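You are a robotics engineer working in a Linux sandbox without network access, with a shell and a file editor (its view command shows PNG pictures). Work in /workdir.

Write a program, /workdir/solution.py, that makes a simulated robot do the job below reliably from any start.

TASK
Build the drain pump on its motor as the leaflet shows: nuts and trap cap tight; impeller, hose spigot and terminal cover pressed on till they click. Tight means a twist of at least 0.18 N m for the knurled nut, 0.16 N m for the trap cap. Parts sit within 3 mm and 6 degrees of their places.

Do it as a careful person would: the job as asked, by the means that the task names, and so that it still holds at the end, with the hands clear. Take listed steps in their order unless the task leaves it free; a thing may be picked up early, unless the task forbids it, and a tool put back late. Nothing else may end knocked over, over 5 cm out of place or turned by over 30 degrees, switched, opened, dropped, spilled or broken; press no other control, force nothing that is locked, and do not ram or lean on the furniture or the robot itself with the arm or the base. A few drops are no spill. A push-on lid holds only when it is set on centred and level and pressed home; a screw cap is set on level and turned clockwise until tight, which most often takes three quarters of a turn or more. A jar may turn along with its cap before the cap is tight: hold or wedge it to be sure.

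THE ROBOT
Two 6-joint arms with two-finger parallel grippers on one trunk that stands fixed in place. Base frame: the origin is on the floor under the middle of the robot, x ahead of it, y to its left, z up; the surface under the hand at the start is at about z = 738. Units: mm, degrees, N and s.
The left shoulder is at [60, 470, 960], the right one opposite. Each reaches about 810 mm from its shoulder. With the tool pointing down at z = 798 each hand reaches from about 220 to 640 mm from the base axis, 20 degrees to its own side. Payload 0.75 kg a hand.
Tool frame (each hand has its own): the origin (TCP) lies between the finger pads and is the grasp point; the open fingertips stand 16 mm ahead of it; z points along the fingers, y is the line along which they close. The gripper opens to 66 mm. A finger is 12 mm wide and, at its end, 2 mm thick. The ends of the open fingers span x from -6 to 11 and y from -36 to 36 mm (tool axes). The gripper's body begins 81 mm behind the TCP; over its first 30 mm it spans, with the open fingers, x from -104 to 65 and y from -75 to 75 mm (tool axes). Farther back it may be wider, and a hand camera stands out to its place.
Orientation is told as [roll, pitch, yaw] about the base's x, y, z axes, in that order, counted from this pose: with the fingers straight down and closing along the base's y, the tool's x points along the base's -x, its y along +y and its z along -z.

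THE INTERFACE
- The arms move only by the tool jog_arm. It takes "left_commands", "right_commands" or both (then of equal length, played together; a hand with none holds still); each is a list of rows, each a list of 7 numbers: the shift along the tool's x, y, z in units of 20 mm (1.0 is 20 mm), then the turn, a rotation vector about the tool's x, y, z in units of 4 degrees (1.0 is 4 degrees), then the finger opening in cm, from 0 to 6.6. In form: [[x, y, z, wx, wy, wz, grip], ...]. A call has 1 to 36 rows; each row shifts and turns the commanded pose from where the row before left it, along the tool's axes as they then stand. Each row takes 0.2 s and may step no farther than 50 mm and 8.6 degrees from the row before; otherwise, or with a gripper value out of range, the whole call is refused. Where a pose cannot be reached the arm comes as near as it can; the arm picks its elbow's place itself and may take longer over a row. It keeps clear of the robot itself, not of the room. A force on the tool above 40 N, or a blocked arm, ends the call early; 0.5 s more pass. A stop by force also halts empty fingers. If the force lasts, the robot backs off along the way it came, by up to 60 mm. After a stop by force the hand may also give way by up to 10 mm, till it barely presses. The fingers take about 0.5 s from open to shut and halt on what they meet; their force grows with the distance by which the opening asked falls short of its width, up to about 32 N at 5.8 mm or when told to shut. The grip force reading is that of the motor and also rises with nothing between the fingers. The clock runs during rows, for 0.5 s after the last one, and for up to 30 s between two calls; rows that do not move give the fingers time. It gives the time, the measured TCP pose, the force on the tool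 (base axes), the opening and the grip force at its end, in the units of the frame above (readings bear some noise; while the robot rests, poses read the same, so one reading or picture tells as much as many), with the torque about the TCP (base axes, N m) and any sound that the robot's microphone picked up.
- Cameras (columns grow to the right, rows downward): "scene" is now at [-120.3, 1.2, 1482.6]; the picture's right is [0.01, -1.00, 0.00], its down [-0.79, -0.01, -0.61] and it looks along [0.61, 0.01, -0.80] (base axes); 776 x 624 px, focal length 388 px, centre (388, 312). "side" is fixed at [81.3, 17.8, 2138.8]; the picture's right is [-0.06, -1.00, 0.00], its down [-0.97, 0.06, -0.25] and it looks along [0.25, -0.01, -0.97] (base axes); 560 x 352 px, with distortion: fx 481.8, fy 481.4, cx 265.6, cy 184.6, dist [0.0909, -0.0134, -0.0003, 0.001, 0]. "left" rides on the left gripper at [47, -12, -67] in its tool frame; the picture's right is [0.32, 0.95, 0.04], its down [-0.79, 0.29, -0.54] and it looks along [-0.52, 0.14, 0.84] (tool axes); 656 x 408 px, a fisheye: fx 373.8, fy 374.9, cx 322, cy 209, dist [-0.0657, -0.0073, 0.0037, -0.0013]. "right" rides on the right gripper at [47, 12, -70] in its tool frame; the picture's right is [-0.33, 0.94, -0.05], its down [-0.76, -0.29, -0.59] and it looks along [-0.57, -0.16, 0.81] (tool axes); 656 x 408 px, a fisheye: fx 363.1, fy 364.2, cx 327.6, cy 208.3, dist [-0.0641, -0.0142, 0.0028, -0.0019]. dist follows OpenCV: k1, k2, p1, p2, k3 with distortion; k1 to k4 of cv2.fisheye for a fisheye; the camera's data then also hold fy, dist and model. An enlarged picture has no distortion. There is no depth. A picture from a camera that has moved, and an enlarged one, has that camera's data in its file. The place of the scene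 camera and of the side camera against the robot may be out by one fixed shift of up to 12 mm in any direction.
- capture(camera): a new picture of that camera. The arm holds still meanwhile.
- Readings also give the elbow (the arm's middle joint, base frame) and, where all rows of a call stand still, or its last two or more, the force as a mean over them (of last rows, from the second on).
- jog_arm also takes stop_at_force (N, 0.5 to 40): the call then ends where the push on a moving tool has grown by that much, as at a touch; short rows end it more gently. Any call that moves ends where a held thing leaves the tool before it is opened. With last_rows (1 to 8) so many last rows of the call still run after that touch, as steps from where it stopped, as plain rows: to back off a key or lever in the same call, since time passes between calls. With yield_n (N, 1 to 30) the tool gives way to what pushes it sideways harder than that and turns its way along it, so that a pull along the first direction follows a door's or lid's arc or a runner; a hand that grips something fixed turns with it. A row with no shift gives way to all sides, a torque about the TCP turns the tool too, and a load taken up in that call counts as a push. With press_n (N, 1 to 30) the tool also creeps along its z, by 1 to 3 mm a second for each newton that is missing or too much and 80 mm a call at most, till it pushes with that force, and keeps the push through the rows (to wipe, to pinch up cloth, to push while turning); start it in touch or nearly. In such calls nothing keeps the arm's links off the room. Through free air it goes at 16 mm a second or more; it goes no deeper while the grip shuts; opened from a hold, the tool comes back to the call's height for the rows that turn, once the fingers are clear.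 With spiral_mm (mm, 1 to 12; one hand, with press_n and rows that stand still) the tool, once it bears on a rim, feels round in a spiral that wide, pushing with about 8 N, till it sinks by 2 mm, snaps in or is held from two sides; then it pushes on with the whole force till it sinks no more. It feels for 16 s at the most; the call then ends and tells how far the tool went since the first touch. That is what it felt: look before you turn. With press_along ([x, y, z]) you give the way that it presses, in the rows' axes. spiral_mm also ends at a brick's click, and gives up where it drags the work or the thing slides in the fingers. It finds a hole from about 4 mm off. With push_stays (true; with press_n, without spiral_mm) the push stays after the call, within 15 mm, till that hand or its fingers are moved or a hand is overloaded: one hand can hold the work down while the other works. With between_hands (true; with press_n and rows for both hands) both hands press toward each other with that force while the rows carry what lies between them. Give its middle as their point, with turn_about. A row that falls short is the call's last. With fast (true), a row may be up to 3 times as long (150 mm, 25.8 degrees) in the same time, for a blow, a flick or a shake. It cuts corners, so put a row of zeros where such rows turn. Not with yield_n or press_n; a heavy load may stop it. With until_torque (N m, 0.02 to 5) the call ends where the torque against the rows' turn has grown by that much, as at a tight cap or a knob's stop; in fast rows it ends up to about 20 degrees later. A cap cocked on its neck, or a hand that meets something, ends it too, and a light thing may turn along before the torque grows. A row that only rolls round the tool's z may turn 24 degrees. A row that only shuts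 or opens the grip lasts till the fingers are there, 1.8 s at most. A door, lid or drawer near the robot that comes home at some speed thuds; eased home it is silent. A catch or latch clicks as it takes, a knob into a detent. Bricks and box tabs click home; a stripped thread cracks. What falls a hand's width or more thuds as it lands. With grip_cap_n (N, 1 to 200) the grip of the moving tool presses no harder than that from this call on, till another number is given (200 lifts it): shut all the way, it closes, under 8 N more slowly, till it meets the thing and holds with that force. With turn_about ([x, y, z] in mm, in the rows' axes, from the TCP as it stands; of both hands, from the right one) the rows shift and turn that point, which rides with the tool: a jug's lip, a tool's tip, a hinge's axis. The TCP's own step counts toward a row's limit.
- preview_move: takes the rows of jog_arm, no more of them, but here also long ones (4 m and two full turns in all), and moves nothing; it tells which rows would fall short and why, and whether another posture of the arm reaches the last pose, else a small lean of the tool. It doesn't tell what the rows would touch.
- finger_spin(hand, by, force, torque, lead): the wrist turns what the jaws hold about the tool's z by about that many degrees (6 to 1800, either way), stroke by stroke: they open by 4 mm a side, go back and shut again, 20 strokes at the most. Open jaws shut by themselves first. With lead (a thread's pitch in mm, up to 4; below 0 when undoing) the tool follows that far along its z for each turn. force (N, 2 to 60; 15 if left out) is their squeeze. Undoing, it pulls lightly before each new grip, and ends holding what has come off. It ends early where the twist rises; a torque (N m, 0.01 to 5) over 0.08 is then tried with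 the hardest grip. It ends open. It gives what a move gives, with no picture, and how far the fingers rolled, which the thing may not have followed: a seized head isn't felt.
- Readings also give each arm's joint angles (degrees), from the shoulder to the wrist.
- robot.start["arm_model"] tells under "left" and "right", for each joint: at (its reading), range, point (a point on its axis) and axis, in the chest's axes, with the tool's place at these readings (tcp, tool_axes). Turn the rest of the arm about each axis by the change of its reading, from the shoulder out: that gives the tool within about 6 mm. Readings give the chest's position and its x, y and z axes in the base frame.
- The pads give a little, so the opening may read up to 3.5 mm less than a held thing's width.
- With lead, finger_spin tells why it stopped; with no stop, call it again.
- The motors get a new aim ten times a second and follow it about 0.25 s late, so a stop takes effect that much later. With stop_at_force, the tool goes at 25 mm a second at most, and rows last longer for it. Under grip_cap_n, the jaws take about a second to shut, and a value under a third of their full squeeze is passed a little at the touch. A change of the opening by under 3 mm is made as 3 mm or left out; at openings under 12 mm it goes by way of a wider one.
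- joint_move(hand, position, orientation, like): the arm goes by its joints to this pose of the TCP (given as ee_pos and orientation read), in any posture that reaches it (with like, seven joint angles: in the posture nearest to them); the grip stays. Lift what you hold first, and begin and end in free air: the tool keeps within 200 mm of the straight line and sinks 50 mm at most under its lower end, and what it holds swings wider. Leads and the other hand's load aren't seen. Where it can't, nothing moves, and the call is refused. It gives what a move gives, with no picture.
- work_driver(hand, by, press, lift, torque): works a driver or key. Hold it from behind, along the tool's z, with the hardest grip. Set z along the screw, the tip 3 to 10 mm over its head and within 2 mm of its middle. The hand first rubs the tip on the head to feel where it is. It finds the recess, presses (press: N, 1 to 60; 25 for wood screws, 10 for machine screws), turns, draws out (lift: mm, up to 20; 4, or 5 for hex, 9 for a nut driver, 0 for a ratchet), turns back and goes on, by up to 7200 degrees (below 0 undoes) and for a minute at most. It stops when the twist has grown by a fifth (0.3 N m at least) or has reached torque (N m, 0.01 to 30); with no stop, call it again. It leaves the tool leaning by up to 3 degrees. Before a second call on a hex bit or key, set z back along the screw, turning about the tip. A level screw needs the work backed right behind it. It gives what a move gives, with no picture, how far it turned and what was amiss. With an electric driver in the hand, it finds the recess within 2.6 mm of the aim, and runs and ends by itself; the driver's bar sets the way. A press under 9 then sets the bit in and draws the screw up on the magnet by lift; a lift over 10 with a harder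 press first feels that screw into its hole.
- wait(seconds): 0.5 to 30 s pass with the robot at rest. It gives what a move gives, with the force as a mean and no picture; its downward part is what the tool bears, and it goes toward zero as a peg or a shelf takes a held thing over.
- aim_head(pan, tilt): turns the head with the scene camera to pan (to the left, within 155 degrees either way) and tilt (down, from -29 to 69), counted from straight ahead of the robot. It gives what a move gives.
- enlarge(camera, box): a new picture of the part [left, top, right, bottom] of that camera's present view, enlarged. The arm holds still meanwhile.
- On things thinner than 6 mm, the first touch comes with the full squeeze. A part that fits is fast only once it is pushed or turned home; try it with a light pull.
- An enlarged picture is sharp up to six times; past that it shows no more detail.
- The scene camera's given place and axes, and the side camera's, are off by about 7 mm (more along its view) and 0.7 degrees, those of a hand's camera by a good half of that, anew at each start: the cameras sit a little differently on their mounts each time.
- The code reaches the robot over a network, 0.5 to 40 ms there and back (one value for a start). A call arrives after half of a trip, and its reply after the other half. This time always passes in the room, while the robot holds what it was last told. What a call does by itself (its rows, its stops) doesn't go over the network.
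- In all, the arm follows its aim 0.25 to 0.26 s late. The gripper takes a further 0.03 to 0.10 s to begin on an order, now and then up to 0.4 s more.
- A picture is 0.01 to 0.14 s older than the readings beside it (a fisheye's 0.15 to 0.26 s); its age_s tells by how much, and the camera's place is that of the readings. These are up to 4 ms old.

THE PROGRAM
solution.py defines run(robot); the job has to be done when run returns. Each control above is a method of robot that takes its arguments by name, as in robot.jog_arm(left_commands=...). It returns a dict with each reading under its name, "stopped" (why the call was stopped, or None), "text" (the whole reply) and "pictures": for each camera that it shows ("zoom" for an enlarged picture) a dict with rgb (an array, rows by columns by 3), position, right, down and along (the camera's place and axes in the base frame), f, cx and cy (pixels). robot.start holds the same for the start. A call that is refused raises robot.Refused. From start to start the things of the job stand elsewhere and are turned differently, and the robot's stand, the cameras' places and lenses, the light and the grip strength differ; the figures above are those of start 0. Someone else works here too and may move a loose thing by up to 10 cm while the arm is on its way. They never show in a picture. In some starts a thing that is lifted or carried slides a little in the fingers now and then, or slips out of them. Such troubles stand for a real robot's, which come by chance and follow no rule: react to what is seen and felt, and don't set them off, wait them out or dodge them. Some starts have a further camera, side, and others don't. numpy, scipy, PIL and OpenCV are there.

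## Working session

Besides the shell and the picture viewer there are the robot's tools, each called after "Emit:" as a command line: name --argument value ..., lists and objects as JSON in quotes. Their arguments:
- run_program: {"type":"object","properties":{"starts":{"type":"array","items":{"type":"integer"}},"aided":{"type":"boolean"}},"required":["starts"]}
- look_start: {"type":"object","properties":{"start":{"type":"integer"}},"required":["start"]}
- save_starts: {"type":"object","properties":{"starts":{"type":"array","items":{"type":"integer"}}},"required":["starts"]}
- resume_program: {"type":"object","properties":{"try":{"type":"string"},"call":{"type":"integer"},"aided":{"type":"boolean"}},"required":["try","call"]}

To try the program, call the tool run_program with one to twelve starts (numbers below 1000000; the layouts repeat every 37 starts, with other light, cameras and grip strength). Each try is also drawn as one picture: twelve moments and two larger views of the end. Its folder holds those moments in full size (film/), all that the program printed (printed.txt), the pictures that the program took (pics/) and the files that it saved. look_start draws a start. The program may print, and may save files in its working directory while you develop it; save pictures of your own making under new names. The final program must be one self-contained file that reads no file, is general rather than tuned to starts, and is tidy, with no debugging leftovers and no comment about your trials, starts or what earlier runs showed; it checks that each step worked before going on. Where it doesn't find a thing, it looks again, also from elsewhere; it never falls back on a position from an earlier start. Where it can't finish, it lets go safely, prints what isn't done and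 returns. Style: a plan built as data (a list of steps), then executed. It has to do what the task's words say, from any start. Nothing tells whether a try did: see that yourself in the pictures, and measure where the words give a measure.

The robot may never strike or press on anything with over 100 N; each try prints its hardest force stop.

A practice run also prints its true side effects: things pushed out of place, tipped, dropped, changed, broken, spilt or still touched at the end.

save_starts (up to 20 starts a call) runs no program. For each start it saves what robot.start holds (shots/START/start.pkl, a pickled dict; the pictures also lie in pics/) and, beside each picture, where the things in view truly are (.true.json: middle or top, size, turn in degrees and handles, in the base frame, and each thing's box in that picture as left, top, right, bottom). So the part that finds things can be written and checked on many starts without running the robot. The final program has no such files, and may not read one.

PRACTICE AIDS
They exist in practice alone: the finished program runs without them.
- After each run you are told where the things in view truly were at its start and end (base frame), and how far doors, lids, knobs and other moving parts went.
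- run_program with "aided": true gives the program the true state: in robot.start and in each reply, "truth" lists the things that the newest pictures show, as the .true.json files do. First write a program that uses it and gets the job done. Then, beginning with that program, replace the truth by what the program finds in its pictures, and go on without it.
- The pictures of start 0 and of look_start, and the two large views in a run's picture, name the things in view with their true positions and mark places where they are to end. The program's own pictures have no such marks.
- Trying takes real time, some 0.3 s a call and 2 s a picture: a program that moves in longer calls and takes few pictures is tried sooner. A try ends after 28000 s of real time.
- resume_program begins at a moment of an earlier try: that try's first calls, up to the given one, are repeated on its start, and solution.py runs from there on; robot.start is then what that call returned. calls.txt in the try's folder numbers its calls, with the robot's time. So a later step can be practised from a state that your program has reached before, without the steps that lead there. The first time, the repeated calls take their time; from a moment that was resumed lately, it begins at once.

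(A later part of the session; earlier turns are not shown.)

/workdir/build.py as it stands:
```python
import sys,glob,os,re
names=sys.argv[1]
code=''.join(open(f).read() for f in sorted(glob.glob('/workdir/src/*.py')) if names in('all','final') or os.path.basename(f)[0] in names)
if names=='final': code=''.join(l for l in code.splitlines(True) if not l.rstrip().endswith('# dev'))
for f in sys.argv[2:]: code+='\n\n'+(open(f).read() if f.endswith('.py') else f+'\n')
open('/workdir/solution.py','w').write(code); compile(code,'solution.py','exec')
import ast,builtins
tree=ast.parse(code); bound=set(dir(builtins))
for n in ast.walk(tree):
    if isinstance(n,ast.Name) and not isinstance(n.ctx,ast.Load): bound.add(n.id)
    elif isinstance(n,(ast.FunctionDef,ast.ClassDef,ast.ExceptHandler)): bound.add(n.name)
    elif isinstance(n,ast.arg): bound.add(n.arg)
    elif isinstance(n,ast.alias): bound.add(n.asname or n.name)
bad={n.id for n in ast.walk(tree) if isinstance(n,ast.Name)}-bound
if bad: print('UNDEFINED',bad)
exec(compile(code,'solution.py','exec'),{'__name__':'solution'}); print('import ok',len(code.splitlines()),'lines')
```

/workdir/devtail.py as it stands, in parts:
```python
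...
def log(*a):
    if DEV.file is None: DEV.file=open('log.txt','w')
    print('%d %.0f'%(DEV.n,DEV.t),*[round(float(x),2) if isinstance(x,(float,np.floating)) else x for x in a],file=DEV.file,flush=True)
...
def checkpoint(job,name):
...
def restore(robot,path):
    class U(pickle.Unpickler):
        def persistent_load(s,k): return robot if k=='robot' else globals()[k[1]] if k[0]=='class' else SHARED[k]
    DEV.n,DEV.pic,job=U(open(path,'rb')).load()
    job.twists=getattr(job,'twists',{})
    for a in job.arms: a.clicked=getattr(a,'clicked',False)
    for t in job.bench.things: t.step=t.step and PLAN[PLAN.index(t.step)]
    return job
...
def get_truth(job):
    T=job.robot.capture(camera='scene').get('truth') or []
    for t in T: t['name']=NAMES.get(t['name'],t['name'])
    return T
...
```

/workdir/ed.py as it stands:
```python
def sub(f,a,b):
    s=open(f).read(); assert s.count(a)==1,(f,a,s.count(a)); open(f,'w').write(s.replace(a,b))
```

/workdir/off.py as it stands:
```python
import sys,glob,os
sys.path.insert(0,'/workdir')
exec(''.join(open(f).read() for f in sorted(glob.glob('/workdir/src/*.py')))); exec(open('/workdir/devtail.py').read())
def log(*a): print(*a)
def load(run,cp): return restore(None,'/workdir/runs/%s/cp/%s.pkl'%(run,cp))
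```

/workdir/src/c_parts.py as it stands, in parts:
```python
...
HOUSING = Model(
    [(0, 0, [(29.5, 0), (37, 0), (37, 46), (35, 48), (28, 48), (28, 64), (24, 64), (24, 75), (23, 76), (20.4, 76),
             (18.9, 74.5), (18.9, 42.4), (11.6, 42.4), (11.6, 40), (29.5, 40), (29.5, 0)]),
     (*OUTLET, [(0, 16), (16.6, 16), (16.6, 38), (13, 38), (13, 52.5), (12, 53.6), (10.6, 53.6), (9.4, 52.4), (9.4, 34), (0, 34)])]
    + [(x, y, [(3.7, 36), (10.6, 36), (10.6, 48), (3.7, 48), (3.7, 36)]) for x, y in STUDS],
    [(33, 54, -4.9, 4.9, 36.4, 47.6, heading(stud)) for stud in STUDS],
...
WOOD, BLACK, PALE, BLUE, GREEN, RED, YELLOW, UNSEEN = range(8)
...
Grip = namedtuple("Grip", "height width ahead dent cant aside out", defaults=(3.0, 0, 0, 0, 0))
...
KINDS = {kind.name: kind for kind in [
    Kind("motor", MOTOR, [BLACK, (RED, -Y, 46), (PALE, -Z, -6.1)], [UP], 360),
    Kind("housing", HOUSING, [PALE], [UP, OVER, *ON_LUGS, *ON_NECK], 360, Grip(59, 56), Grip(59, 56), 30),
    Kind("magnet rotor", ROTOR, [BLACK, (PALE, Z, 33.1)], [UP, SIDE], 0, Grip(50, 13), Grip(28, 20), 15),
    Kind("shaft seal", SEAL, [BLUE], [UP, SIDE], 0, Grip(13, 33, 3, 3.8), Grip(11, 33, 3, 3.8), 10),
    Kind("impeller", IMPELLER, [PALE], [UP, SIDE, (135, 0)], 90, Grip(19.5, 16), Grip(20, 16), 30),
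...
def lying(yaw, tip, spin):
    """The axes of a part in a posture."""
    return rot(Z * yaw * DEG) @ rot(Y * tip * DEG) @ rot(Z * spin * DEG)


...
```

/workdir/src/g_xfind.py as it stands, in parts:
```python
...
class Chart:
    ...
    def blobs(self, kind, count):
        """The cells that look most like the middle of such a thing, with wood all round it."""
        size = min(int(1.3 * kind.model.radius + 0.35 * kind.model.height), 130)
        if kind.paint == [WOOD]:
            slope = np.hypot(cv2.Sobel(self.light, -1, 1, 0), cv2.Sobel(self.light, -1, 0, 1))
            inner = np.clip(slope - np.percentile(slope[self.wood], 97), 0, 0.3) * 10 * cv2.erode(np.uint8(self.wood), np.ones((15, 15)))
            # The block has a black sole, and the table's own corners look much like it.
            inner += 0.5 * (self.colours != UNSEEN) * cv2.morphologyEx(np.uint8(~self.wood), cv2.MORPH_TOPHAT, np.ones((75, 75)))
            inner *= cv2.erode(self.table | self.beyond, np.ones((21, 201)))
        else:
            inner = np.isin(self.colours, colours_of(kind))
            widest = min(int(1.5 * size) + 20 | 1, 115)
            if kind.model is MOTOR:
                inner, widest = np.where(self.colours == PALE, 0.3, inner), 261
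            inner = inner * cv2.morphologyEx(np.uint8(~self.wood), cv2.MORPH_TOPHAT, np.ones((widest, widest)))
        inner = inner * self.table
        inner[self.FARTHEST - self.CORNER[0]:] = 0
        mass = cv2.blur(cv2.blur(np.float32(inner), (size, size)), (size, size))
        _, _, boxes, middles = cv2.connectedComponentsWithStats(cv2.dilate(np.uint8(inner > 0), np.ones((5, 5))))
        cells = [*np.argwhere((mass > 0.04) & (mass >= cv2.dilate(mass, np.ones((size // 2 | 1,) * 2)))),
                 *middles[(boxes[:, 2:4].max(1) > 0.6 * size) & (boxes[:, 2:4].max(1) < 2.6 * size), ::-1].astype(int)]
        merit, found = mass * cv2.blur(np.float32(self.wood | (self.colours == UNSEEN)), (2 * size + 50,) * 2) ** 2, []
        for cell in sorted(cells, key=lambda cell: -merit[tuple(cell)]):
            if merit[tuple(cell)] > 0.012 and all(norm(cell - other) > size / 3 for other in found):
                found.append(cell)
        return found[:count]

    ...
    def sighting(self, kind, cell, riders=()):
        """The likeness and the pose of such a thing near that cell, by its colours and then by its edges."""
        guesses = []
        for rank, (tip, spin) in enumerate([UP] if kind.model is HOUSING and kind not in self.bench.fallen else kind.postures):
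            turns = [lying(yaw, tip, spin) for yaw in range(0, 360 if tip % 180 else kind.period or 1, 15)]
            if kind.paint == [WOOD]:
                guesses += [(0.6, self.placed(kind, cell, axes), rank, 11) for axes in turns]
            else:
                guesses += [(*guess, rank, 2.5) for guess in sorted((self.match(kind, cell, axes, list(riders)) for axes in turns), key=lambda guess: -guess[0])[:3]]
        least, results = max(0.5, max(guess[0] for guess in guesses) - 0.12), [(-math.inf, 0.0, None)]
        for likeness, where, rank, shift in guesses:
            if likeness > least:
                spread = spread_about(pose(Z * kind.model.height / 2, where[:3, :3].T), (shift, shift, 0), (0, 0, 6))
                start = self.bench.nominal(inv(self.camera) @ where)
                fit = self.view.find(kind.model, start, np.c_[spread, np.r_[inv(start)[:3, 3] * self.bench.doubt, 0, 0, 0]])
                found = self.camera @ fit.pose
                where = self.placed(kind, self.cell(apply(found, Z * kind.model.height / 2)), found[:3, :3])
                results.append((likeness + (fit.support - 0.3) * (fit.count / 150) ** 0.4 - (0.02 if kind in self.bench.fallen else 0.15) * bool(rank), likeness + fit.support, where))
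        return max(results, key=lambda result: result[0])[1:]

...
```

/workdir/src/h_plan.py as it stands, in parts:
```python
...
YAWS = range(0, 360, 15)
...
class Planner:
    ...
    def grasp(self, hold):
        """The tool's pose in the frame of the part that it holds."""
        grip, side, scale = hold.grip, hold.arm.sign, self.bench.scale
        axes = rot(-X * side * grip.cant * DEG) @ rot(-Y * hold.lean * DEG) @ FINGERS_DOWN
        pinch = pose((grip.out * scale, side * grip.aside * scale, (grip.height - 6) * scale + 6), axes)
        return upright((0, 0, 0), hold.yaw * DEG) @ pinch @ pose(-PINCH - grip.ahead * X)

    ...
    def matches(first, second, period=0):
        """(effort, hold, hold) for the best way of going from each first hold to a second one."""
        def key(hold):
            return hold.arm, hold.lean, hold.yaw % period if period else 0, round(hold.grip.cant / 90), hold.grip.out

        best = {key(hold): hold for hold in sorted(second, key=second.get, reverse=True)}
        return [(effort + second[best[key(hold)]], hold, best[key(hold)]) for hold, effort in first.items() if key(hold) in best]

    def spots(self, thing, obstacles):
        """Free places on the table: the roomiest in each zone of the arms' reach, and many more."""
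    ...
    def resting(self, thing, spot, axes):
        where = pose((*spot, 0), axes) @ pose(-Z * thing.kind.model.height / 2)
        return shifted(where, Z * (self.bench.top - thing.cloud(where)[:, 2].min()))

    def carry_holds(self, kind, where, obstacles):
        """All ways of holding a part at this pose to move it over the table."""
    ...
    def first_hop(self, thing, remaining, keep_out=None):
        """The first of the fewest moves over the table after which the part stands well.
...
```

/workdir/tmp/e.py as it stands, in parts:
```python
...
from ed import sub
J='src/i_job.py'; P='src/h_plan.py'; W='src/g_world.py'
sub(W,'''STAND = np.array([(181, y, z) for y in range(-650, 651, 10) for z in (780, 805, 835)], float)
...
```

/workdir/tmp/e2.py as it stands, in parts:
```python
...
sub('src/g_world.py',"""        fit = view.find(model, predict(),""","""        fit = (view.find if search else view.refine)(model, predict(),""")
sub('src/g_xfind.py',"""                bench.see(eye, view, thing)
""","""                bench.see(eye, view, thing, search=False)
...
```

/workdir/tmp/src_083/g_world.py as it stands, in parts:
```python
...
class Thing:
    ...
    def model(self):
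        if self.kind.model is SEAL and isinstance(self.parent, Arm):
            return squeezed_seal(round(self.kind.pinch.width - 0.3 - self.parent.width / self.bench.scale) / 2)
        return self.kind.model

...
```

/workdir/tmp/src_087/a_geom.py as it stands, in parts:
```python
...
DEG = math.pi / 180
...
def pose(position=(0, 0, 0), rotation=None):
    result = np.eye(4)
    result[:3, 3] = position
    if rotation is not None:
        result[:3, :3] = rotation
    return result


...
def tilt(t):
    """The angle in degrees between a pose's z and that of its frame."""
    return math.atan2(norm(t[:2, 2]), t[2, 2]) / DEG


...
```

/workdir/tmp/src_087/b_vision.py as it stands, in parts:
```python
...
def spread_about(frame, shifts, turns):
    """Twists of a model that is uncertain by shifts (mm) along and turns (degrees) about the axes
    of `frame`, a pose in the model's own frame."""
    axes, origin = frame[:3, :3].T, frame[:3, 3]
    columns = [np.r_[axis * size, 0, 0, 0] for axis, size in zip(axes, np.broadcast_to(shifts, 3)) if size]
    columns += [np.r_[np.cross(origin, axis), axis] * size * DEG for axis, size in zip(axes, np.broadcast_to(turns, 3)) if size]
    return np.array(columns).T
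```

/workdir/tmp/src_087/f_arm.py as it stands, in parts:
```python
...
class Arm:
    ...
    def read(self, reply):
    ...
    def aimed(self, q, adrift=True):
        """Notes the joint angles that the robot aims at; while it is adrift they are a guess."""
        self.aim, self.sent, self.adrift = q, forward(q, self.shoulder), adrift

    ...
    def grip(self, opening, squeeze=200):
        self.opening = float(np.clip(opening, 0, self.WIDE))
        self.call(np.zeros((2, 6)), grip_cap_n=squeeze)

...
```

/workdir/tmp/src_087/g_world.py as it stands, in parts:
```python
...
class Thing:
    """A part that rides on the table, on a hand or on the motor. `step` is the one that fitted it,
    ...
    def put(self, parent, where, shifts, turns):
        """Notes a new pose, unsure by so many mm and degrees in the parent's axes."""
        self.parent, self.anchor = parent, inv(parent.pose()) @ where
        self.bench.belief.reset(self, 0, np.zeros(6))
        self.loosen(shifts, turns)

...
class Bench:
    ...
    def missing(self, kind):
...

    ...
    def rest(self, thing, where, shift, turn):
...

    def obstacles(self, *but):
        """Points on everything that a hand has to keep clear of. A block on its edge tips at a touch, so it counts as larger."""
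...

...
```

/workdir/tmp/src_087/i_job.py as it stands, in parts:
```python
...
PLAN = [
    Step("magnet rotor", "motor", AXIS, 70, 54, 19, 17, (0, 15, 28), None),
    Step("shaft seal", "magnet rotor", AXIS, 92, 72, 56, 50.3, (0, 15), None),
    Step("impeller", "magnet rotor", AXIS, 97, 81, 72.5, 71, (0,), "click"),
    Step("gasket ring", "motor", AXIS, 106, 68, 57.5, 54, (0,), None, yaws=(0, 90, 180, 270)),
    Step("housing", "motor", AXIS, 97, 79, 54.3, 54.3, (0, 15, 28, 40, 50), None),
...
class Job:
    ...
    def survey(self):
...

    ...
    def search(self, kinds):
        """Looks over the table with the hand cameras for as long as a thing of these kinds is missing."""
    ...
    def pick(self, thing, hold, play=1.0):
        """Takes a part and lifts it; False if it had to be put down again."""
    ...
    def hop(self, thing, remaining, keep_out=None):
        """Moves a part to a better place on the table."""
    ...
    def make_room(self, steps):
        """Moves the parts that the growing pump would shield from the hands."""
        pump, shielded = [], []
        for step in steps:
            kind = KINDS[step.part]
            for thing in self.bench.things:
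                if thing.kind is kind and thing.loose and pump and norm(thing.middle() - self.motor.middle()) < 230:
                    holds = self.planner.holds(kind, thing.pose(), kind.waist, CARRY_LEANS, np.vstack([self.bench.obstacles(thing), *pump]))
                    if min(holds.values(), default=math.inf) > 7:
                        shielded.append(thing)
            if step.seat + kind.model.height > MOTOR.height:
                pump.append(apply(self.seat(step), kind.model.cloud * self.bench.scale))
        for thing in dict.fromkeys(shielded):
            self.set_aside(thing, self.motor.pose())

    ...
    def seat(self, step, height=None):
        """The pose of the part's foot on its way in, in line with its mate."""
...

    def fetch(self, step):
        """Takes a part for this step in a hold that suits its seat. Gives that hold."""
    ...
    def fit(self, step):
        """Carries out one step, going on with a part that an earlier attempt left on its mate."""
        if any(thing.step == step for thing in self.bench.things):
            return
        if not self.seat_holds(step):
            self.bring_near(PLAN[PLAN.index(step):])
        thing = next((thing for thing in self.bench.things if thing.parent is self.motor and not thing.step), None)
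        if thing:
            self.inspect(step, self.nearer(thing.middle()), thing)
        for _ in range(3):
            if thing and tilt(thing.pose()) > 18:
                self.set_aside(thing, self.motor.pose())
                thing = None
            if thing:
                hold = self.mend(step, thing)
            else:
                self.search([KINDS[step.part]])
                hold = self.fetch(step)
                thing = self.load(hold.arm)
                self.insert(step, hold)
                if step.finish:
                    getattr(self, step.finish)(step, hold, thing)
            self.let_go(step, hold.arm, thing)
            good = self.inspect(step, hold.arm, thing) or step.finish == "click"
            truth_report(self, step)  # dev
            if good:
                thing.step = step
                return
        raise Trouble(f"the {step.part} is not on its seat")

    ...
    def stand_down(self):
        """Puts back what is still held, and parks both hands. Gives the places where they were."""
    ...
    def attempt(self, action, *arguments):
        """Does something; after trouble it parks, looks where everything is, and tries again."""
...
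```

View /workdir/tmp/g.png

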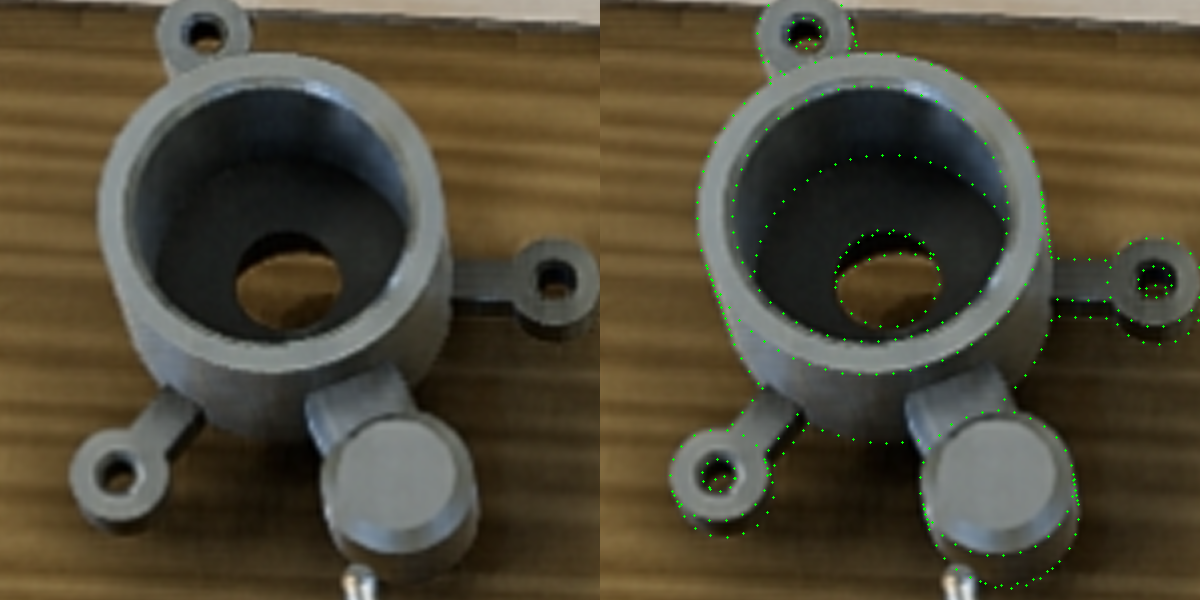

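```bash
cd /workdir && python - <<'E'
from ed import sub
sub('src/g_xfind.py','''        _, _, boxes, middles = cv2.connectedComponentsWithStats(cv2.dilate(np.uint8(inner > 0), np.ones((5, 5))))
        cells = [*np.argwhere((mass > 0.04) & (mass >= cv2.dilate(mass, np.ones((size // 2 | 1,) * 2)))),
                 *middles[(boxes[:, 2:4].max(1) > 0.6 * size) & (boxes[:, 2:4].max(1) < 2.6 * size), ::-1].astype(int)]
''','''        cells = list(np.argwhere((mass > 0.04) & (mass >= cv2.dilate(mass, np.ones((size // 2 | 1,) * 2)))))
        patches = [cv2.dilate(np.uint8(inner > 0), np.ones((5, 5)))]
        if kind.model is HOUSING:
            # Its lugs may reach to other things in the picture.
            patches.append(cv2.morphologyEx(np.isin(self.colours, (PALE, BLACK)) * self.table, cv2.MORPH_OPEN, np.ones((27, 27))))
        for _, _, boxes, middles in map(cv2.connectedComponentsWithStats, patches):
            cells += list(middles[(boxes[:, 2:4].max(1) > 0.6 * size) & (boxes[:, 2:4].max(1) < 2.6 * size), ::-1].astype(int))
''')
sub('src/g_xfind.py','''                spread = spread_about(pose(Z * kind.model.height / 2, where[:3, :3].T), (shift, shift, 0), (0, 0, 6))
                start''','''                rock = 4 * (kind.model is HOUSING and rank > 0)
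                spread = spread_about(pose(Z * kind.model.height / 2, where[:3, :3].T), (shift, shift, 0), (rock, rock, 6))
                start''')
E
python t32.py
```

```text
  see 48 housing ok 0.7288548350334167 371 [-0.4 -0.3  0.3  0.1  0.1  0. ] range 0.04165199630008498 Bench 1065
found housing 1.398934006690979 [617.78 185.26 774.29] 153.87912520016002
t 16.22227954864502 48
hop 26 left (180, 35.0) (42, 21.2, 3.0, 0, 0, 0, -60) -> [522.   468.   803.18] 180.0 153.88024551464324 180.0
hop 25 left (-134, 90.0) (42, 21.2, 3.0, 0, 0, 0, 60) -> [522.   505.17 765.82] 78.0 134.0 124.0
pick left (28, 270)
  see 50 housing ok 0.6280835866928101 296 [-0.1  0.7 -0.3 -0.1 -0.1 -0.1] range -0.06884676653792221 Bench 1119
found housing 1.4867119193077087 [789.88 152.18 777.17] 146.99261538270025
t 6.313069105148315 50
no way to move the housing
```

```bash
cd /workdir && cat > exp31.py <<'E'
def experiment(robot):
    job=restore(robot,'/workdir/runs/087_start62/cp/4.pkl'); b=job.bench; K=KINDS['housing']
    for a in job.arms: a.read(robot.start); a.aimed(a.q)
    job.parked.discard(job.arms[0])
    b.things=[t for t in b.things if t.kind is not K]; b.fallen.append(K)
    job.stand_down(); job.survey(); checkpoint(job,'h')
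    job.attempt(job.fit,PLAN[4]); job.stand_down()
E
python build.py all devtail.py exp31.py "run=guarded(spied(experiment))"
```

```text
import ok 2310 lines
```

Emit:
resume_program --try "087_start62" --call 305 --aided true

```text
start 62: the program ran to its end; ended at 1055 s after 328 calls; force stops 0; side effects: none; picture: runs/091_start62/film.png
truly, at the start (base frame, mm): pump motor middle [461.0, 81.0, 785.0], turned -97.0 degrees; magnet rotor middle [487.0, 348.0, 761.0], turned -174.0 degrees; shaft seal middle [439.0, -91.0, 738.0]; gasket ring middle [559.0, 536.0, 735.0]; pump housing middle [587.0, 335.0, 767.0], turned -102.0 degrees; check valve middle [361.0, -47.0, 743.0], turned -28.0 degrees; coin strainer middle [360.0, -126.0, 750.0], turned 101.0 degrees; impeller middle [469.0, 471.0, 741.0], turned 4.0 degrees; knurled nut middle [497.0, -201.0, 738.0], turned 172.0 degrees; knurled nut middle [440.0, 196.0, 738.0], turned 166.0 degrees; knurled nut middle [666.0, -192.0, 738.0], turned -124.0 degrees; hose spigot middle [556.0, -43.0, 746.0], turned -23.0 degrees; trap cap middle [581.0, -362.0, 744.0], turned -100.0 degrees; terminal cover middle [436.0, -253.0, 740.0], turned 94.0 degrees; rotor block middle [439.0, 277.0, 759.0], turned -49.0 degrees
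truly, at the end (base frame, mm): pump motor middle [410.0, 135.0, 785.0], turned -88.0 degrees; magnet rotor middle [421.0, 136.0, 776.0], turned 176.0 degrees; shaft seal middle [421.0, 137.0, 785.0]; gasket ring middle [422.0, 135.0, 786.0]; pump housing middle [434.0, 130.0, 818.0], turned -88.0 degrees; check valve middle [361.0, -47.0, 743.0], turned -28.0 degrees; coin strainer middle [360.0, -126.0, 750.0], turned 101.0 degrees; impeller middle [421.0, 136.0, 807.0], turned -133.0 degrees; knurled nut middle [497.0, -201.0, 738.0], turned 172.0 degrees; knurled nut middle [401.0, 390.0, 738.0], turned -120.0 degrees; knurled nut middle [666.0, -192.0, 738.0], turned -124.0 degrees; hose spigot middle [556.0, -43.0, 746.0], turned -23.0 degrees; trap cap middle [581.0, -362.0, 744.0], turned -100.0 degrees; terminal cover middle [436.0, -253.0, 740.0], turned 94.0 degrees; rotor block middle [439.0, 277.0, 759.0], turned -49.0 degrees; leaflet middle [849.0, 91.0, 868.0], turned -93.0 degrees
Trouble: no housing in sight.
Trouble: no way to move the housing.
Trouble: no way to move the housing.
Trouble: no way to move the housing.
Trouble: no housing in sight.
Trouble: no way to move the housing.
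Trouble: no way to move the housing.
EXC Trouble('too many attempts have failed')
```

```bash
cd /workdir && cat > hl.sh <<'E'
grep -E "housing|TROUBLE|held|width|taken|lowered|seated|CHECK|Error|File" runs/$1/log.txt | tr -s ' ' | sed 's/^\([0-9]*\) [0-9]* /\1 /; s/ range.*//; s/Grip(.*//; s/\(\.[0-9]\)[0-9]*\([] ,]\)/\1\2/g' | cut -c1-130 | head -${2:-50}
E
bash hl.sh 091_start62
```

```text
310 CHECKPOINT h call 310
369 shadow housing [(0.1, array([207., -22.]), 0), (0.1, array([207., -22.]), 0), (0.1, array([207., -22.]), 0), (0.1, array([207.
369 TROUBLE no housing in sight
370 MOVED housing [434.0, 130.0, 818.0] tilt 0 by None
404 see 59 housing ok 0.5 257 [-0.9 0.2 -0.2 0.2 0.1 -0.1]
404 found housing 1.1 [725.0 -55.0 769.9] 132.75
404 TROUBLE no way to move the housing
405 MOVED housing [434.0, 130.0, 818.0] tilt 0 by 348.25
418 see 60 housing NO 0.3 420 [0.4 3.1 1.1 4.3 1.4 0.7]
439 see 64 housing ok 0.5 257 [-0.7 0.1 -0. 0.2 -0.3 0.7]
439 found housing 1.1 [725. -56.4 769.5] 132.65
439 TROUBLE no way to move the housing
440 MOVED housing [434.0, 130.0, 818.0] tilt 0 by 348.99
453 see 65 housing NO 0.2 438 [0.2 1.7 0.5 2.9 0.7 1.5]
474 see 69 housing ok 0.5 262 [-0.9 -0.1 -0. 0.2 0. 0.1]
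474 found housing 1.1 [724.9 -55.3 769.4] 132.68
474 TROUBLE no way to move the housing
475 MOVED housing [434.0, 130.0, 818.0] tilt 0 by 348.31
488 see 70 housing NO 0.3 424 [0.7 3. 1.1 4.3 1.4 0.5]
553 shadow housing [(0.1, array([207., -24.]), 0), (0.1, array([207., -24.]), 0), (0.1, array([207., -24.]), 0), (0.1, array([207.
553 TROUBLE no housing in sight
554 MOVED housing [434.0, 130.0, 818.0] tilt 0 by None
588 see 82 housing ok 0.5 266 [ 1. -0.3 -0. 0.2 -0.1 1.6]
588 found housing 1.1 [724.9 -56.3 768.9] 132.69
588 TROUBLE no way to move the housing
589 MOVED housing [434.0, 130.0, 818.0] tilt 0 by 348.96
602 see 83 housing NO 0.2 435 [0.3 1.6 0.3 2.7 1.1 1.4]
623 see 87 housing ok 0.5 261 [-0.4 -0.4 -0.4 0.4 -0.1 0.4]
623 found housing 1.1 [724.6 -55.4 768.7] 132.33
623 TROUBLE no way to move the housing
624 MOVED housing [434.0, 130.0, 818.0] tilt 0 by 348.31
 File "solution.py", line 2291, in g
 File "solution.py", line 2280, in <lambda>
 File "solution.py", line 2307, in experiment
 File "solution.py", line 2192, in attempt
```

```bash
cd /workdir && python - <<'E'
from ed import sub
sub('src/g_xfind.py','''                results.append((likeness + (fit.support - 0.3) * (fit.count / 150) ** 0.4 - (0.02 if kind in self.bench.fallen else 0.15) * bool(rank), likeness + fit.support, where))
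''','''                merit = likeness + (fit.support - 0.3) * (fit.count / 150) ** 0.4 - (0.02 if kind in self.bench.fallen else 0.15) * bool(rank)
                results.append((merit, likeness + fit.support - 0.03 * rock, where))
''')
sub('src/i_job.py','''        thing = next((thing for thing in self.bench.things if thing.parent is self.motor and not thing.step), None)
''','''        kind = KINDS[step.part]
        self.search([kind])
        if self.bench.missing(kind) and kind in self.bench.fallen:
            # What has slipped from the fingers may have dropped onto its mate.
            self.bench.things.append(Thing(kind, self.bench))
            self.bench.things[-1].put(self.motor, self.seat(step), (1.5, 1.5, 3), 2)
        thing = next((thing for thing in self.bench.things if thing.parent is self.motor and not thing.step), None)
''')
sub('src/i_job.py','''                self.search([KINDS[step.part]])
''','')
E
grep "found housing" runs/091_start62/log.txt | cut -c1-60
cat > exp31.py <<'E'
def lay(job,thing,posture):
    P=job.planner; K=thing.kind; ob=job.bench.obstacles(thing); picks=P.carry_holds(K,thing.pose(),ob); W=[]
    for spot in P.spots(thing,ob)[0]:
        for yaw in YAWS[::2]:
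            where=P.resting(thing,spot,lying(yaw,*posture))
            W+=[(m[0],m[1],where,m[2]) for m in P.matches(picks,P.carry_holds(K,where,ob),360)]
    best=min(W,key=lambda w:w[0])[1:]
    P.first_hop=lambda *a: best
    try: job.hop(thing,None)
    finally: del P.first_hop
def experiment(robot):
    job=restore(robot,'/workdir/runs/087_start%s/cp/4.pkl'%os.getcwd().split('start')[-1]); b=job.bench; K=KINDS['housing']
    H=lambda: [t for t in b.things if t.kind is K][0]
    for chain in CHAINS:
        for p in chain:
            log('housing LAY',p); job.attempt(lambda: lay(job,H(),p))
        b.things.remove(H()); b.fallen.append(K)
        job.stand_down(); job.survey(); log('TRUE housing',[(t['centre'],t['tilt']) for t in get_truth(job) if t['name']=='housing']); checkpoint(job,'h%d'%CHAINS.index(chain))
        job.attempt(lambda: tilt(H().pose())<20 or [job.hop(H(),lambda w:0) for i in range(4) if tilt(H().pose())>20])
    job.attempt(job.fit,PLAN[4]); job.stand_down()
E
python build.py all devtail.py exp31.py "CHAINS=[[(78,90),(180,0)],[(89,207.5),(118,207.5)]]" "run=guarded(spied(experiment))"
```

```text
404 644 found housing 1.14 [725.07 -55.08 769.99] 132.75
439 709 found housing 1.17 [725.   -56.46 769.56] 132.65
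474 769 found housing 1.14 [724.9  -55.31 769.41] 132.68
588 982 found housing 1.13 [724.94 -56.33 768.93] 132.69
623 1050 found housing 1.17 [724.66 -55.49 768.76] 132.33
import ok 2332 lines
```

Emit:
resume_program --try "087_start62" --call 296 --aided true

```text
start 62: the program ran to its end; ended at 556 s after 120 calls; force stops 0; side effects: none; picture: runs/092_start62/film.png
truly, at the start (base frame, mm): pump motor middle [461.0, 81.0, 785.0], turned -97.0 degrees; magnet rotor middle [487.0, 348.0, 761.0], turned -174.0 degrees; shaft seal middle [439.0, -91.0, 738.0]; gasket ring middle [559.0, 536.0, 735.0]; pump housing middle [587.0, 335.0, 767.0], turned -102.0 degrees; check valve middle [361.0, -47.0, 743.0], turned -28.0 degrees; coin strainer middle [360.0, -126.0, 750.0], turned 101.0 degrees; impeller middle [469.0, 471.0, 741.0], turned 4.0 degrees; knurled nut middle [497.0, -201.0, 738.0], turned 172.0 degrees; knurled nut middle [440.0, 196.0, 738.0], turned 166.0 degrees; knurled nut middle [666.0, -192.0, 738.0], turned -124.0 degrees; hose spigot middle [556.0, -43.0, 746.0], turned -23.0 degrees; trap cap middle [581.0, -362.0, 744.0], turned -100.0 degrees; terminal cover middle [436.0, -253.0, 740.0], turned 94.0 degrees; rotor block middle [439.0, 277.0, 759.0], turned -49.0 degrees
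truly, at the end (base frame, mm): pump motor middle [410.0, 135.0, 785.0], turned -88.0 degrees; magnet rotor middle [421.0, 136.0, 776.0], turned 176.0 degrees; shaft seal middle [420.0, 135.0, 786.0]; gasket ring middle [421.0, 135.0, 786.0]; pump housing middle [587.0, 335.0, 767.0], turned -102.0 degrees; check valve middle [361.0, -47.0, 743.0], turned -28.0 degrees; coin strainer middle [360.0, -126.0, 750.0], turned 101.0 degrees; impeller middle [421.0, 136.0, 807.0], turned -133.0 degrees; knurled nut middle [497.0, -201.0, 738.0], turned 172.0 degrees; knurled nut middle [401.0, 390.0, 738.0], turned -120.0 degrees; knurled nut middle [666.0, -192.0, 738.0], turned -124.0 degrees; hose spigot middle [556.0, -43.0, 746.0], turned -23.0 degrees; trap cap middle [581.0, -362.0, 744.0], turned -100.0 degrees; terminal cover middle [436.0, -253.0, 740.0], turned 94.0 degrees; rotor block middle [439.0, 277.0, 759.0], turned -49.0 degrees
Trouble: min() iterable argument is empty.
Trouble: min() iterable argument is empty.
Trouble: min() iterable argument is empty.
Trouble: min() iterable argument is empty.
Trouble: min() iterable argument is empty.
Trouble: min() iterable argument is empty.
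Trouble: min() iterable argument is empty.
EXC Trouble('too many attempts have failed')
```

```bash
cd /workdir && bash hl.sh 092_start62 70
```

```text
296 housing LAY (78, 90)
296 TROUBLE Traceback (most recent call last):
 File "solution.py", line 2194, in attempt
 File "solution.py", line 2322, in <lambda>
 log('housing LAY',p); job.attempt(lambda: lay(job,H(),p))
 File "solution.py", line 2313, in lay
ValueError: min() iterable argument is empty
310 see 48 housing ok 0.7 518 [-0.3 -0. -0.3 -0.3 0.1 0.1]
315 TROUBLE Traceback (most recent call last):
 File "solution.py", line 2194, in attempt
 File "solution.py", line 2322, in <lambda>
 log('housing LAY',p); job.attempt(lambda: lay(job,H(),p))
 File "solution.py", line 2313, in lay
ValueError: min() iterable argument is empty
316 MOVED housing [587.0, 335.0, 767.0] tilt 0 by 25.76
330 see 50 housing ok 0.7 518 [-0.2 -0. -0.2 -0.2 0.1 0.1]
335 TROUBLE Traceback (most recent call last):
 File "solution.py", line 2194, in attempt
 File "solution.py", line 2322, in <lambda>
 log('housing LAY',p); job.attempt(lambda: lay(job,H(),p))
 File "solution.py", line 2313, in lay
ValueError: min() iterable argument is empty
336 MOVED housing [587.0, 335.0, 767.0] tilt 0 by 25.73
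350 see 52 housing ok 0.7 519 [-0.2 -0. -0.2 -0.3 0.1 0.1]
355 TROUBLE Traceback (most recent call last):
 File "solution.py", line 2194, in attempt
 File "solution.py", line 2322, in <lambda>
 log('housing LAY',p); job.attempt(lambda: lay(job,H(),p))
 File "solution.py", line 2313, in lay
ValueError: min() iterable argument is empty
356 MOVED housing [587.0, 335.0, 767.0] tilt 0 by 25.74
370 see 54 housing ok 0.7 519 [-0.2 -0. -0.2 -0.2 0.1 0.1]
375 TROUBLE Traceback (most recent call last):
 File "solution.py", line 2194, in attempt
 File "solution.py", line 2322, in <lambda>
 log('housing LAY',p); job.attempt(lambda: lay(job,H(),p))
 File "solution.py", line 2313, in lay
ValueError: min() iterable argument is empty
376 MOVED housing [587.0, 335.0, 767.0] tilt 0 by 25.72
390 see 56 housing ok 0.7 519 [-0.2 0. -0.2 -0.2 0.1 0.1]
395 TROUBLE Traceback (most recent call last):
 File "solution.py", line 2194, in attempt
 File "solution.py", line 2322, in <lambda>
 log('housing LAY',p); job.attempt(lambda: lay(job,H(),p))
 File "solution.py", line 2313, in lay
ValueError: min() iterable argument is empty
396 MOVED housing [587.0, 335.0, 767.0] tilt 0 by 25.71
410 see 58 housing ok 0.7 518 [-0.2 0. -0.2 -0.2 0.1 0.1]
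415 TROUBLE Traceback (most recent call last):
 File "solution.py", line 2194, in attempt
 File "solution.py", line 2322, in <lambda>
 log('housing LAY',p); job.attempt(lambda: lay(job,H(),p))
 File "solution.py", line 2313, in lay
ValueError: min() iterable argument is empty
416 MOVED housing [587.0, 335.0, 767.0] tilt 0 by 25.69
 File "solution.py", line 2297, in g
 File "solution.py", line 2286, in <lambda>
 File "solution.py", line 2322, in experiment
 log('housing LAY',p); job.attempt(lambda: lay(job,H(),p))
 File "solution.py", line 2198, in attempt
```

```bash
cd /workdir && python - <<'E'
s=open('exp31.py').read()
a=s.index('def lay'); b=s.index('def experiment')
s='''def lay(job,thing,posture):
    P=job.planner; K=thing.kind; ob=job.bench.obstacles(thing)
    stops=lambda p: [(w,P.carry_holds(K,w,ob)) for spot in P.spots(thing,ob)[0] for yaw in YAWS[::2] for w in [P.resting(thing,spot,lying(yaw,*p))]]
    ways=lambda picks,S: [(m[0],m[1],w,m[2]) for w,h in S for m in P.matches(picks,h,360)]
    S=stops(posture)
    for i in range(2):
        picks=P.carry_holds(K,thing.pose(),ob); W=ways(picks,S); last=bool(W)
        if not W: W=ways(picks,[(w,h) for w,h in stops((round(tilt(thing.pose())),math.atan2(thing.pose()[2,1],-thing.pose()[2,0])/DEG)) if ways(h,S)])
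        best=min(W,key=lambda w:w[0])[1:]
        P.first_hop=lambda *a: best
        try: job.hop(thing,None)
        finally: del P.first_hop
        if last: return
'''+s[b:]
open('exp31.py','w').write(s)
E
cat > t34.py <<'E'
exec(open('/workdir/off.py').read()); exec(open('/workdir/exp31.py').read())
job=load('087_start62',4); b=job.bench; K=KINDS['housing']; H=[t for t in b.things if t.kind is K][0]
def hop(thing,remaining,keep_out=None):
    t0=time.time(); pick,goal,place=job.planner.first_hop(thing,remaining,keep_out)
    print('  hop',round(time.time()-t0),pick.arm.side,pick[1:3],pick.grip.out,'->',goal[:3,3].round(),round(tilt(goal)),round(tilt(thing.pose()@job.planner.grasp(pick))),round(tilt(goal@job.planner.grasp(place))),flush=True); b.rest(thing,goal,1,1)
job.hop=hop; job.pick=lambda t,h: print('  pick',h.arm.side,h[1:3]) or True
for p in [(78,90),(180,0)]: lay(job,H,p)
rs=np.random.RandomState(1)
for p in K.postures[1:]:
    y=rs.randint(360); print(p,y); b.rest(H,job.planner.resting(H,(580,330),lying(y,*p)),1,1)
    try: job.fetch(PLAN[4])
    except Trouble as e: print(e)
E
python t34.py
```

```text
  hop 0 left (0, 45) 0 -> [522. 468. 731.] 0 180 180
  hop 0 left (-40, 90) 0 -> [541. 436. 766.] 78 140 142
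  hop 0 left (-128, 90.0) 60 -> [522. 468. 803.] 180 130 128
(180, 0) 37
  hop 27 left (-134, 90.0) 60 -> [522. 505. 766.] 78 134 124
  pick left (28, 270)
(78, 90) 235
  pick left (50, 285)
(89, 207.5) 72
  pick left (50, 150)
(118, 207.5) 255
  hop 26 left (-118, -34.99999999999999) 60 -> [522. 506. 767.] 89 173 150
  pick left (50, 150)
(128, 90) 203
  hop 25 left (-118, 90.0) 60 -> [522. 505. 766.] 78 170 140
  pick left (28, 270)
(147.5, 14) 133
  hop 27 left (-134, 90.0) 60 -> [522. 505. 766.] 78 133 124
  pick left (28, 270)
(147.5, 290) 335
  hop 27 left (-134, -34.99999999999999) 60 -> [522. 506. 767.] 89 133 135
  pick left (50, 150)
(156, 331) 144
  hop 27 left (-180, -145.0) 60 -> [522. 468. 803.] 180 156 180
  hop 27 left (-134, 90.0) 60 -> [522. 505. 766.] 78 134 124
  pick left (28, 270)
```

```bash
cd /workdir && python build.py all devtail.py exp31.py "CHAINS=[[(78,90),(180,0)],[(89,207.5),(147.5,290)]]" "run=guarded(spied(experiment))"
```

```text
import ok 2335 lines
```

Emit:
resume_program --try "087_start62" --call 296 --aided true

```text
start 62: the program ran to its end; ended at 888 s after 262 calls; force stops 0; side effects: none; picture: runs/093_start62/film.png
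truly, at the start (base frame, mm): pump motor middle [461.0, 81.0, 785.0], turned -97.0 degrees; magnet rotor middle [487.0, 348.0, 761.0], turned -174.0 degrees; shaft seal middle [439.0, -91.0, 738.0]; gasket ring middle [559.0, 536.0, 735.0]; pump housing middle [587.0, 335.0, 767.0], turned -102.0 degrees; check valve middle [361.0, -47.0, 743.0], turned -28.0 degrees; coin strainer middle [360.0, -126.0, 750.0], turned 101.0 degrees; impeller middle [469.0, 471.0, 741.0], turned 4.0 degrees; knurled nut middle [497.0, -201.0, 738.0], turned 172.0 degrees; knurled nut middle [440.0, 196.0, 738.0], turned 166.0 degrees; knurled nut middle [666.0, -192.0, 738.0], turned -124.0 degrees; hose spigot middle [556.0, -43.0, 746.0], turned -23.0 degrees; trap cap middle [581.0, -362.0, 744.0], turned -100.0 degrees; terminal cover middle [436.0, -253.0, 740.0], turned 94.0 degrees; rotor block middle [439.0, 277.0, 759.0], turned -49.0 degrees
truly, at the end (base frame, mm): pump motor middle [410.0, 135.0, 785.0], turned -88.0 degrees; magnet rotor middle [421.0, 136.0, 776.0], turned 176.0 degrees; shaft seal middle [420.0, 135.0, 786.0]; gasket ring middle [421.0, 135.0, 786.0]; pump housing middle [434.0, 130.0, 818.0], turned -88.0 degrees; check valve middle [361.0, -47.0, 743.0], turned -28.0 degrees; coin strainer middle [360.0, -126.0, 750.0], turned 101.0 degrees; impeller middle [421.0, 136.0, 807.0], turned -133.0 degrees; knurled nut middle [497.0, -201.0, 738.0], turned 172.0 degrees; knurled nut middle [401.0, 390.0, 738.0], turned -120.0 degrees; knurled nut middle [666.0, -192.0, 738.0], turned -124.0 degrees; hose spigot middle [556.0, -43.0, 746.0], turned -23.0 degrees; trap cap middle [581.0, -362.0, 744.0], turned -100.0 degrees; terminal cover middle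 [436.0, -253.0, 740.0], turned 94.0 degrees; rotor block middle [439.0, 277.0, 759.0], turned -49.0 degrees
Trouble: the housing is not where it was.
```

```bash
cd /workdir && bash hl.sh 093_start62 400 | grep -v -E "taken|ok .*|MOVED" | head -60
```

```text
296 housing LAY (78, 90)
296 hop housing [566.4 350.6 768.5] [522. 468. 731.4] [0. 0. 1.] (0, 45, 
296 take housing left 0 45 (59, 56, 3.0, 0, 0, 0, 0)
303 width 50.4 52.9 33.1
310 held [ 1.8 0.1 65.6 ] [ 0.1 -0.1 -57.3 ]
315 hop housing [522.1 468.0 767.3] [540.5 435.8 765.9] [-0.4 0.8 0.2] (-40, 90, 
315 take housing left -40 90 (59, 56, 3.0, 0, 0, 0, 0)
322 width 51.9 52.9 33.1
329 held [-32.8 0.2 52.1] [ 36.9 -0.1 -43.7]
334 housing LAY (180, 0)
334 hop housing [523.5 466.4 773.3] [522. 468. 803.2] [ 0. 0. -1.] (-128, 90.0, 
334 take housing left -128 90.0 (42, 21.2, 3.0, 0, 0, 0, 60)
342 width 18.9 20.0 32.9
349 held [-62.5 0.7 36.3] [47.3 -0.0 32.2 ]
367 found housing 1.4 [521.3 468.1 767.6] 179.52
368 TRUE housing [([528.0, 472.0, 767.0], 180)]
368 CHECKPOINT h0 call 368
368 hop housing [521.3 468.1 767.6] [495.7 494.2 765.9] [ 0.6 -0.6 0.2] (-134, 90.0, 
368 take housing left -134 90.0 (42, 21.2, 3.0, 0, 0, 0, 60)
376 width 18.9 20.0 32.6
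383 held [-66.0 -0.2 24.2] [41.3 -1.1 39.6]
388 hop housing [520.2 469.9 773.4] [522. 468. 731.1] [0. 0. 1.] (46, 270, 
388 take housing left 46 270 (59, 56, 3.0, 0, 0, 0, 0)
395 width 51.9 52.8 33.1
402 held [42.9 -0.0 50.3] [-41.1 0.1 -39.8]
407 housing LAY (89, 207.5)
407 hop housing [522.2 468.2 767.0] [522. 430.0 766.8] [0. 1. 0.0] (-40, 0, 
407 take housing left -40 0 (59, 56, 3.0, 0, 0, 0, 0)
415 width 51.9 52.8 32.8
422 held [-32.6 0.1 50.9] [ 37.2 -0.1 -43.5]
428 housing LAY (147.5, 290)
428 hop housing [522.4 466.1 767.4] [542.4 468. 803.4] [-0.5 0. -0.8] (-134, -34.9, 
428 take housing left -134 -35.0 (42, 21.2, 3.0, 0, 0, 0, 60)
435 width 18.6 20.0 33.3
442 held [-64.6 1.4 23.2] [41.3 0.4 39.6]
460 found housing 1.5 [523.9 469.7 774.3] 146.42
461 TRUE housing [([547.0, 463.0, 765.0], 147)]
461 CHECKPOINT h1 call 461
461 hop housing [523.9 469.7 774.3] [522. 505.9 766.7] [-0. -1. 0.0] (-134, -34.9, 
461 take housing left -134 -35.0 (42, 21.2, 3.0, 0, 0, 0, 60)
466 see 64 housing NO 0.0 786 [ 2. 0.9 -0.1 -0.6 -0.4 -0.4]
466 see 64 housing NO 0.0 708 [-11.3 8.1 -3.3 -1.4 -3.8 -5.1]
466 see 64 housing NO 0.0 732 [-11.4 2.7 -4. -1.5 -3.4 -0.9]
466 TROUBLE the housing is not where it was
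480 found housing 1.4 [590.7 422.2 773.9] 153.85
485 hop housing [590.7 422.2 773.9] [522. 505.9 766.7] [-0. -1. 0.0] (-146, -34.9, 
485 take housing left -146 -35.0 (42, 21.2, 3.0, 0, 0, 0, 60)
492 width 18.9 20.0 33.3
499 held [-67.3 -1.6 9.6] [32.2 0.3 47.3]
504 hop housing [522.6 470.8 767.3] [522. 468. 729.9] [0. 0. 1.] (-40, 330, 
504 take housing left -40 330 (59, 56, 3.0, 0, 0, 0, 0)
513 width 51.9 52.9 33.7
520 held [-33.2 0.1 54.9] [ 36.9 -0.1 -43.8]
525 take housing left 0 45 (59, 56, 3.0, 0, 0, 0, 0)
532 width 50.4 52.9 33.0
536 held [ 4.9 -0.0 66.1] [ -0.2 0.1 -57.3 ]
540 held [ 4.8 -0.1 66.1] [ -0.2 0.1 -57.3 ]
544 lowered [0.8 0.8 0.8] 0.87
550 seated True [0.7 0.3 0.1] 0.31
554 seated True [0.8 0.3 0.0] 0.29
```

```bash
cd /workdir
python build.py all devtail.py "run=guarded(spied(run))"
```

```text
import ok 2307 lines
```

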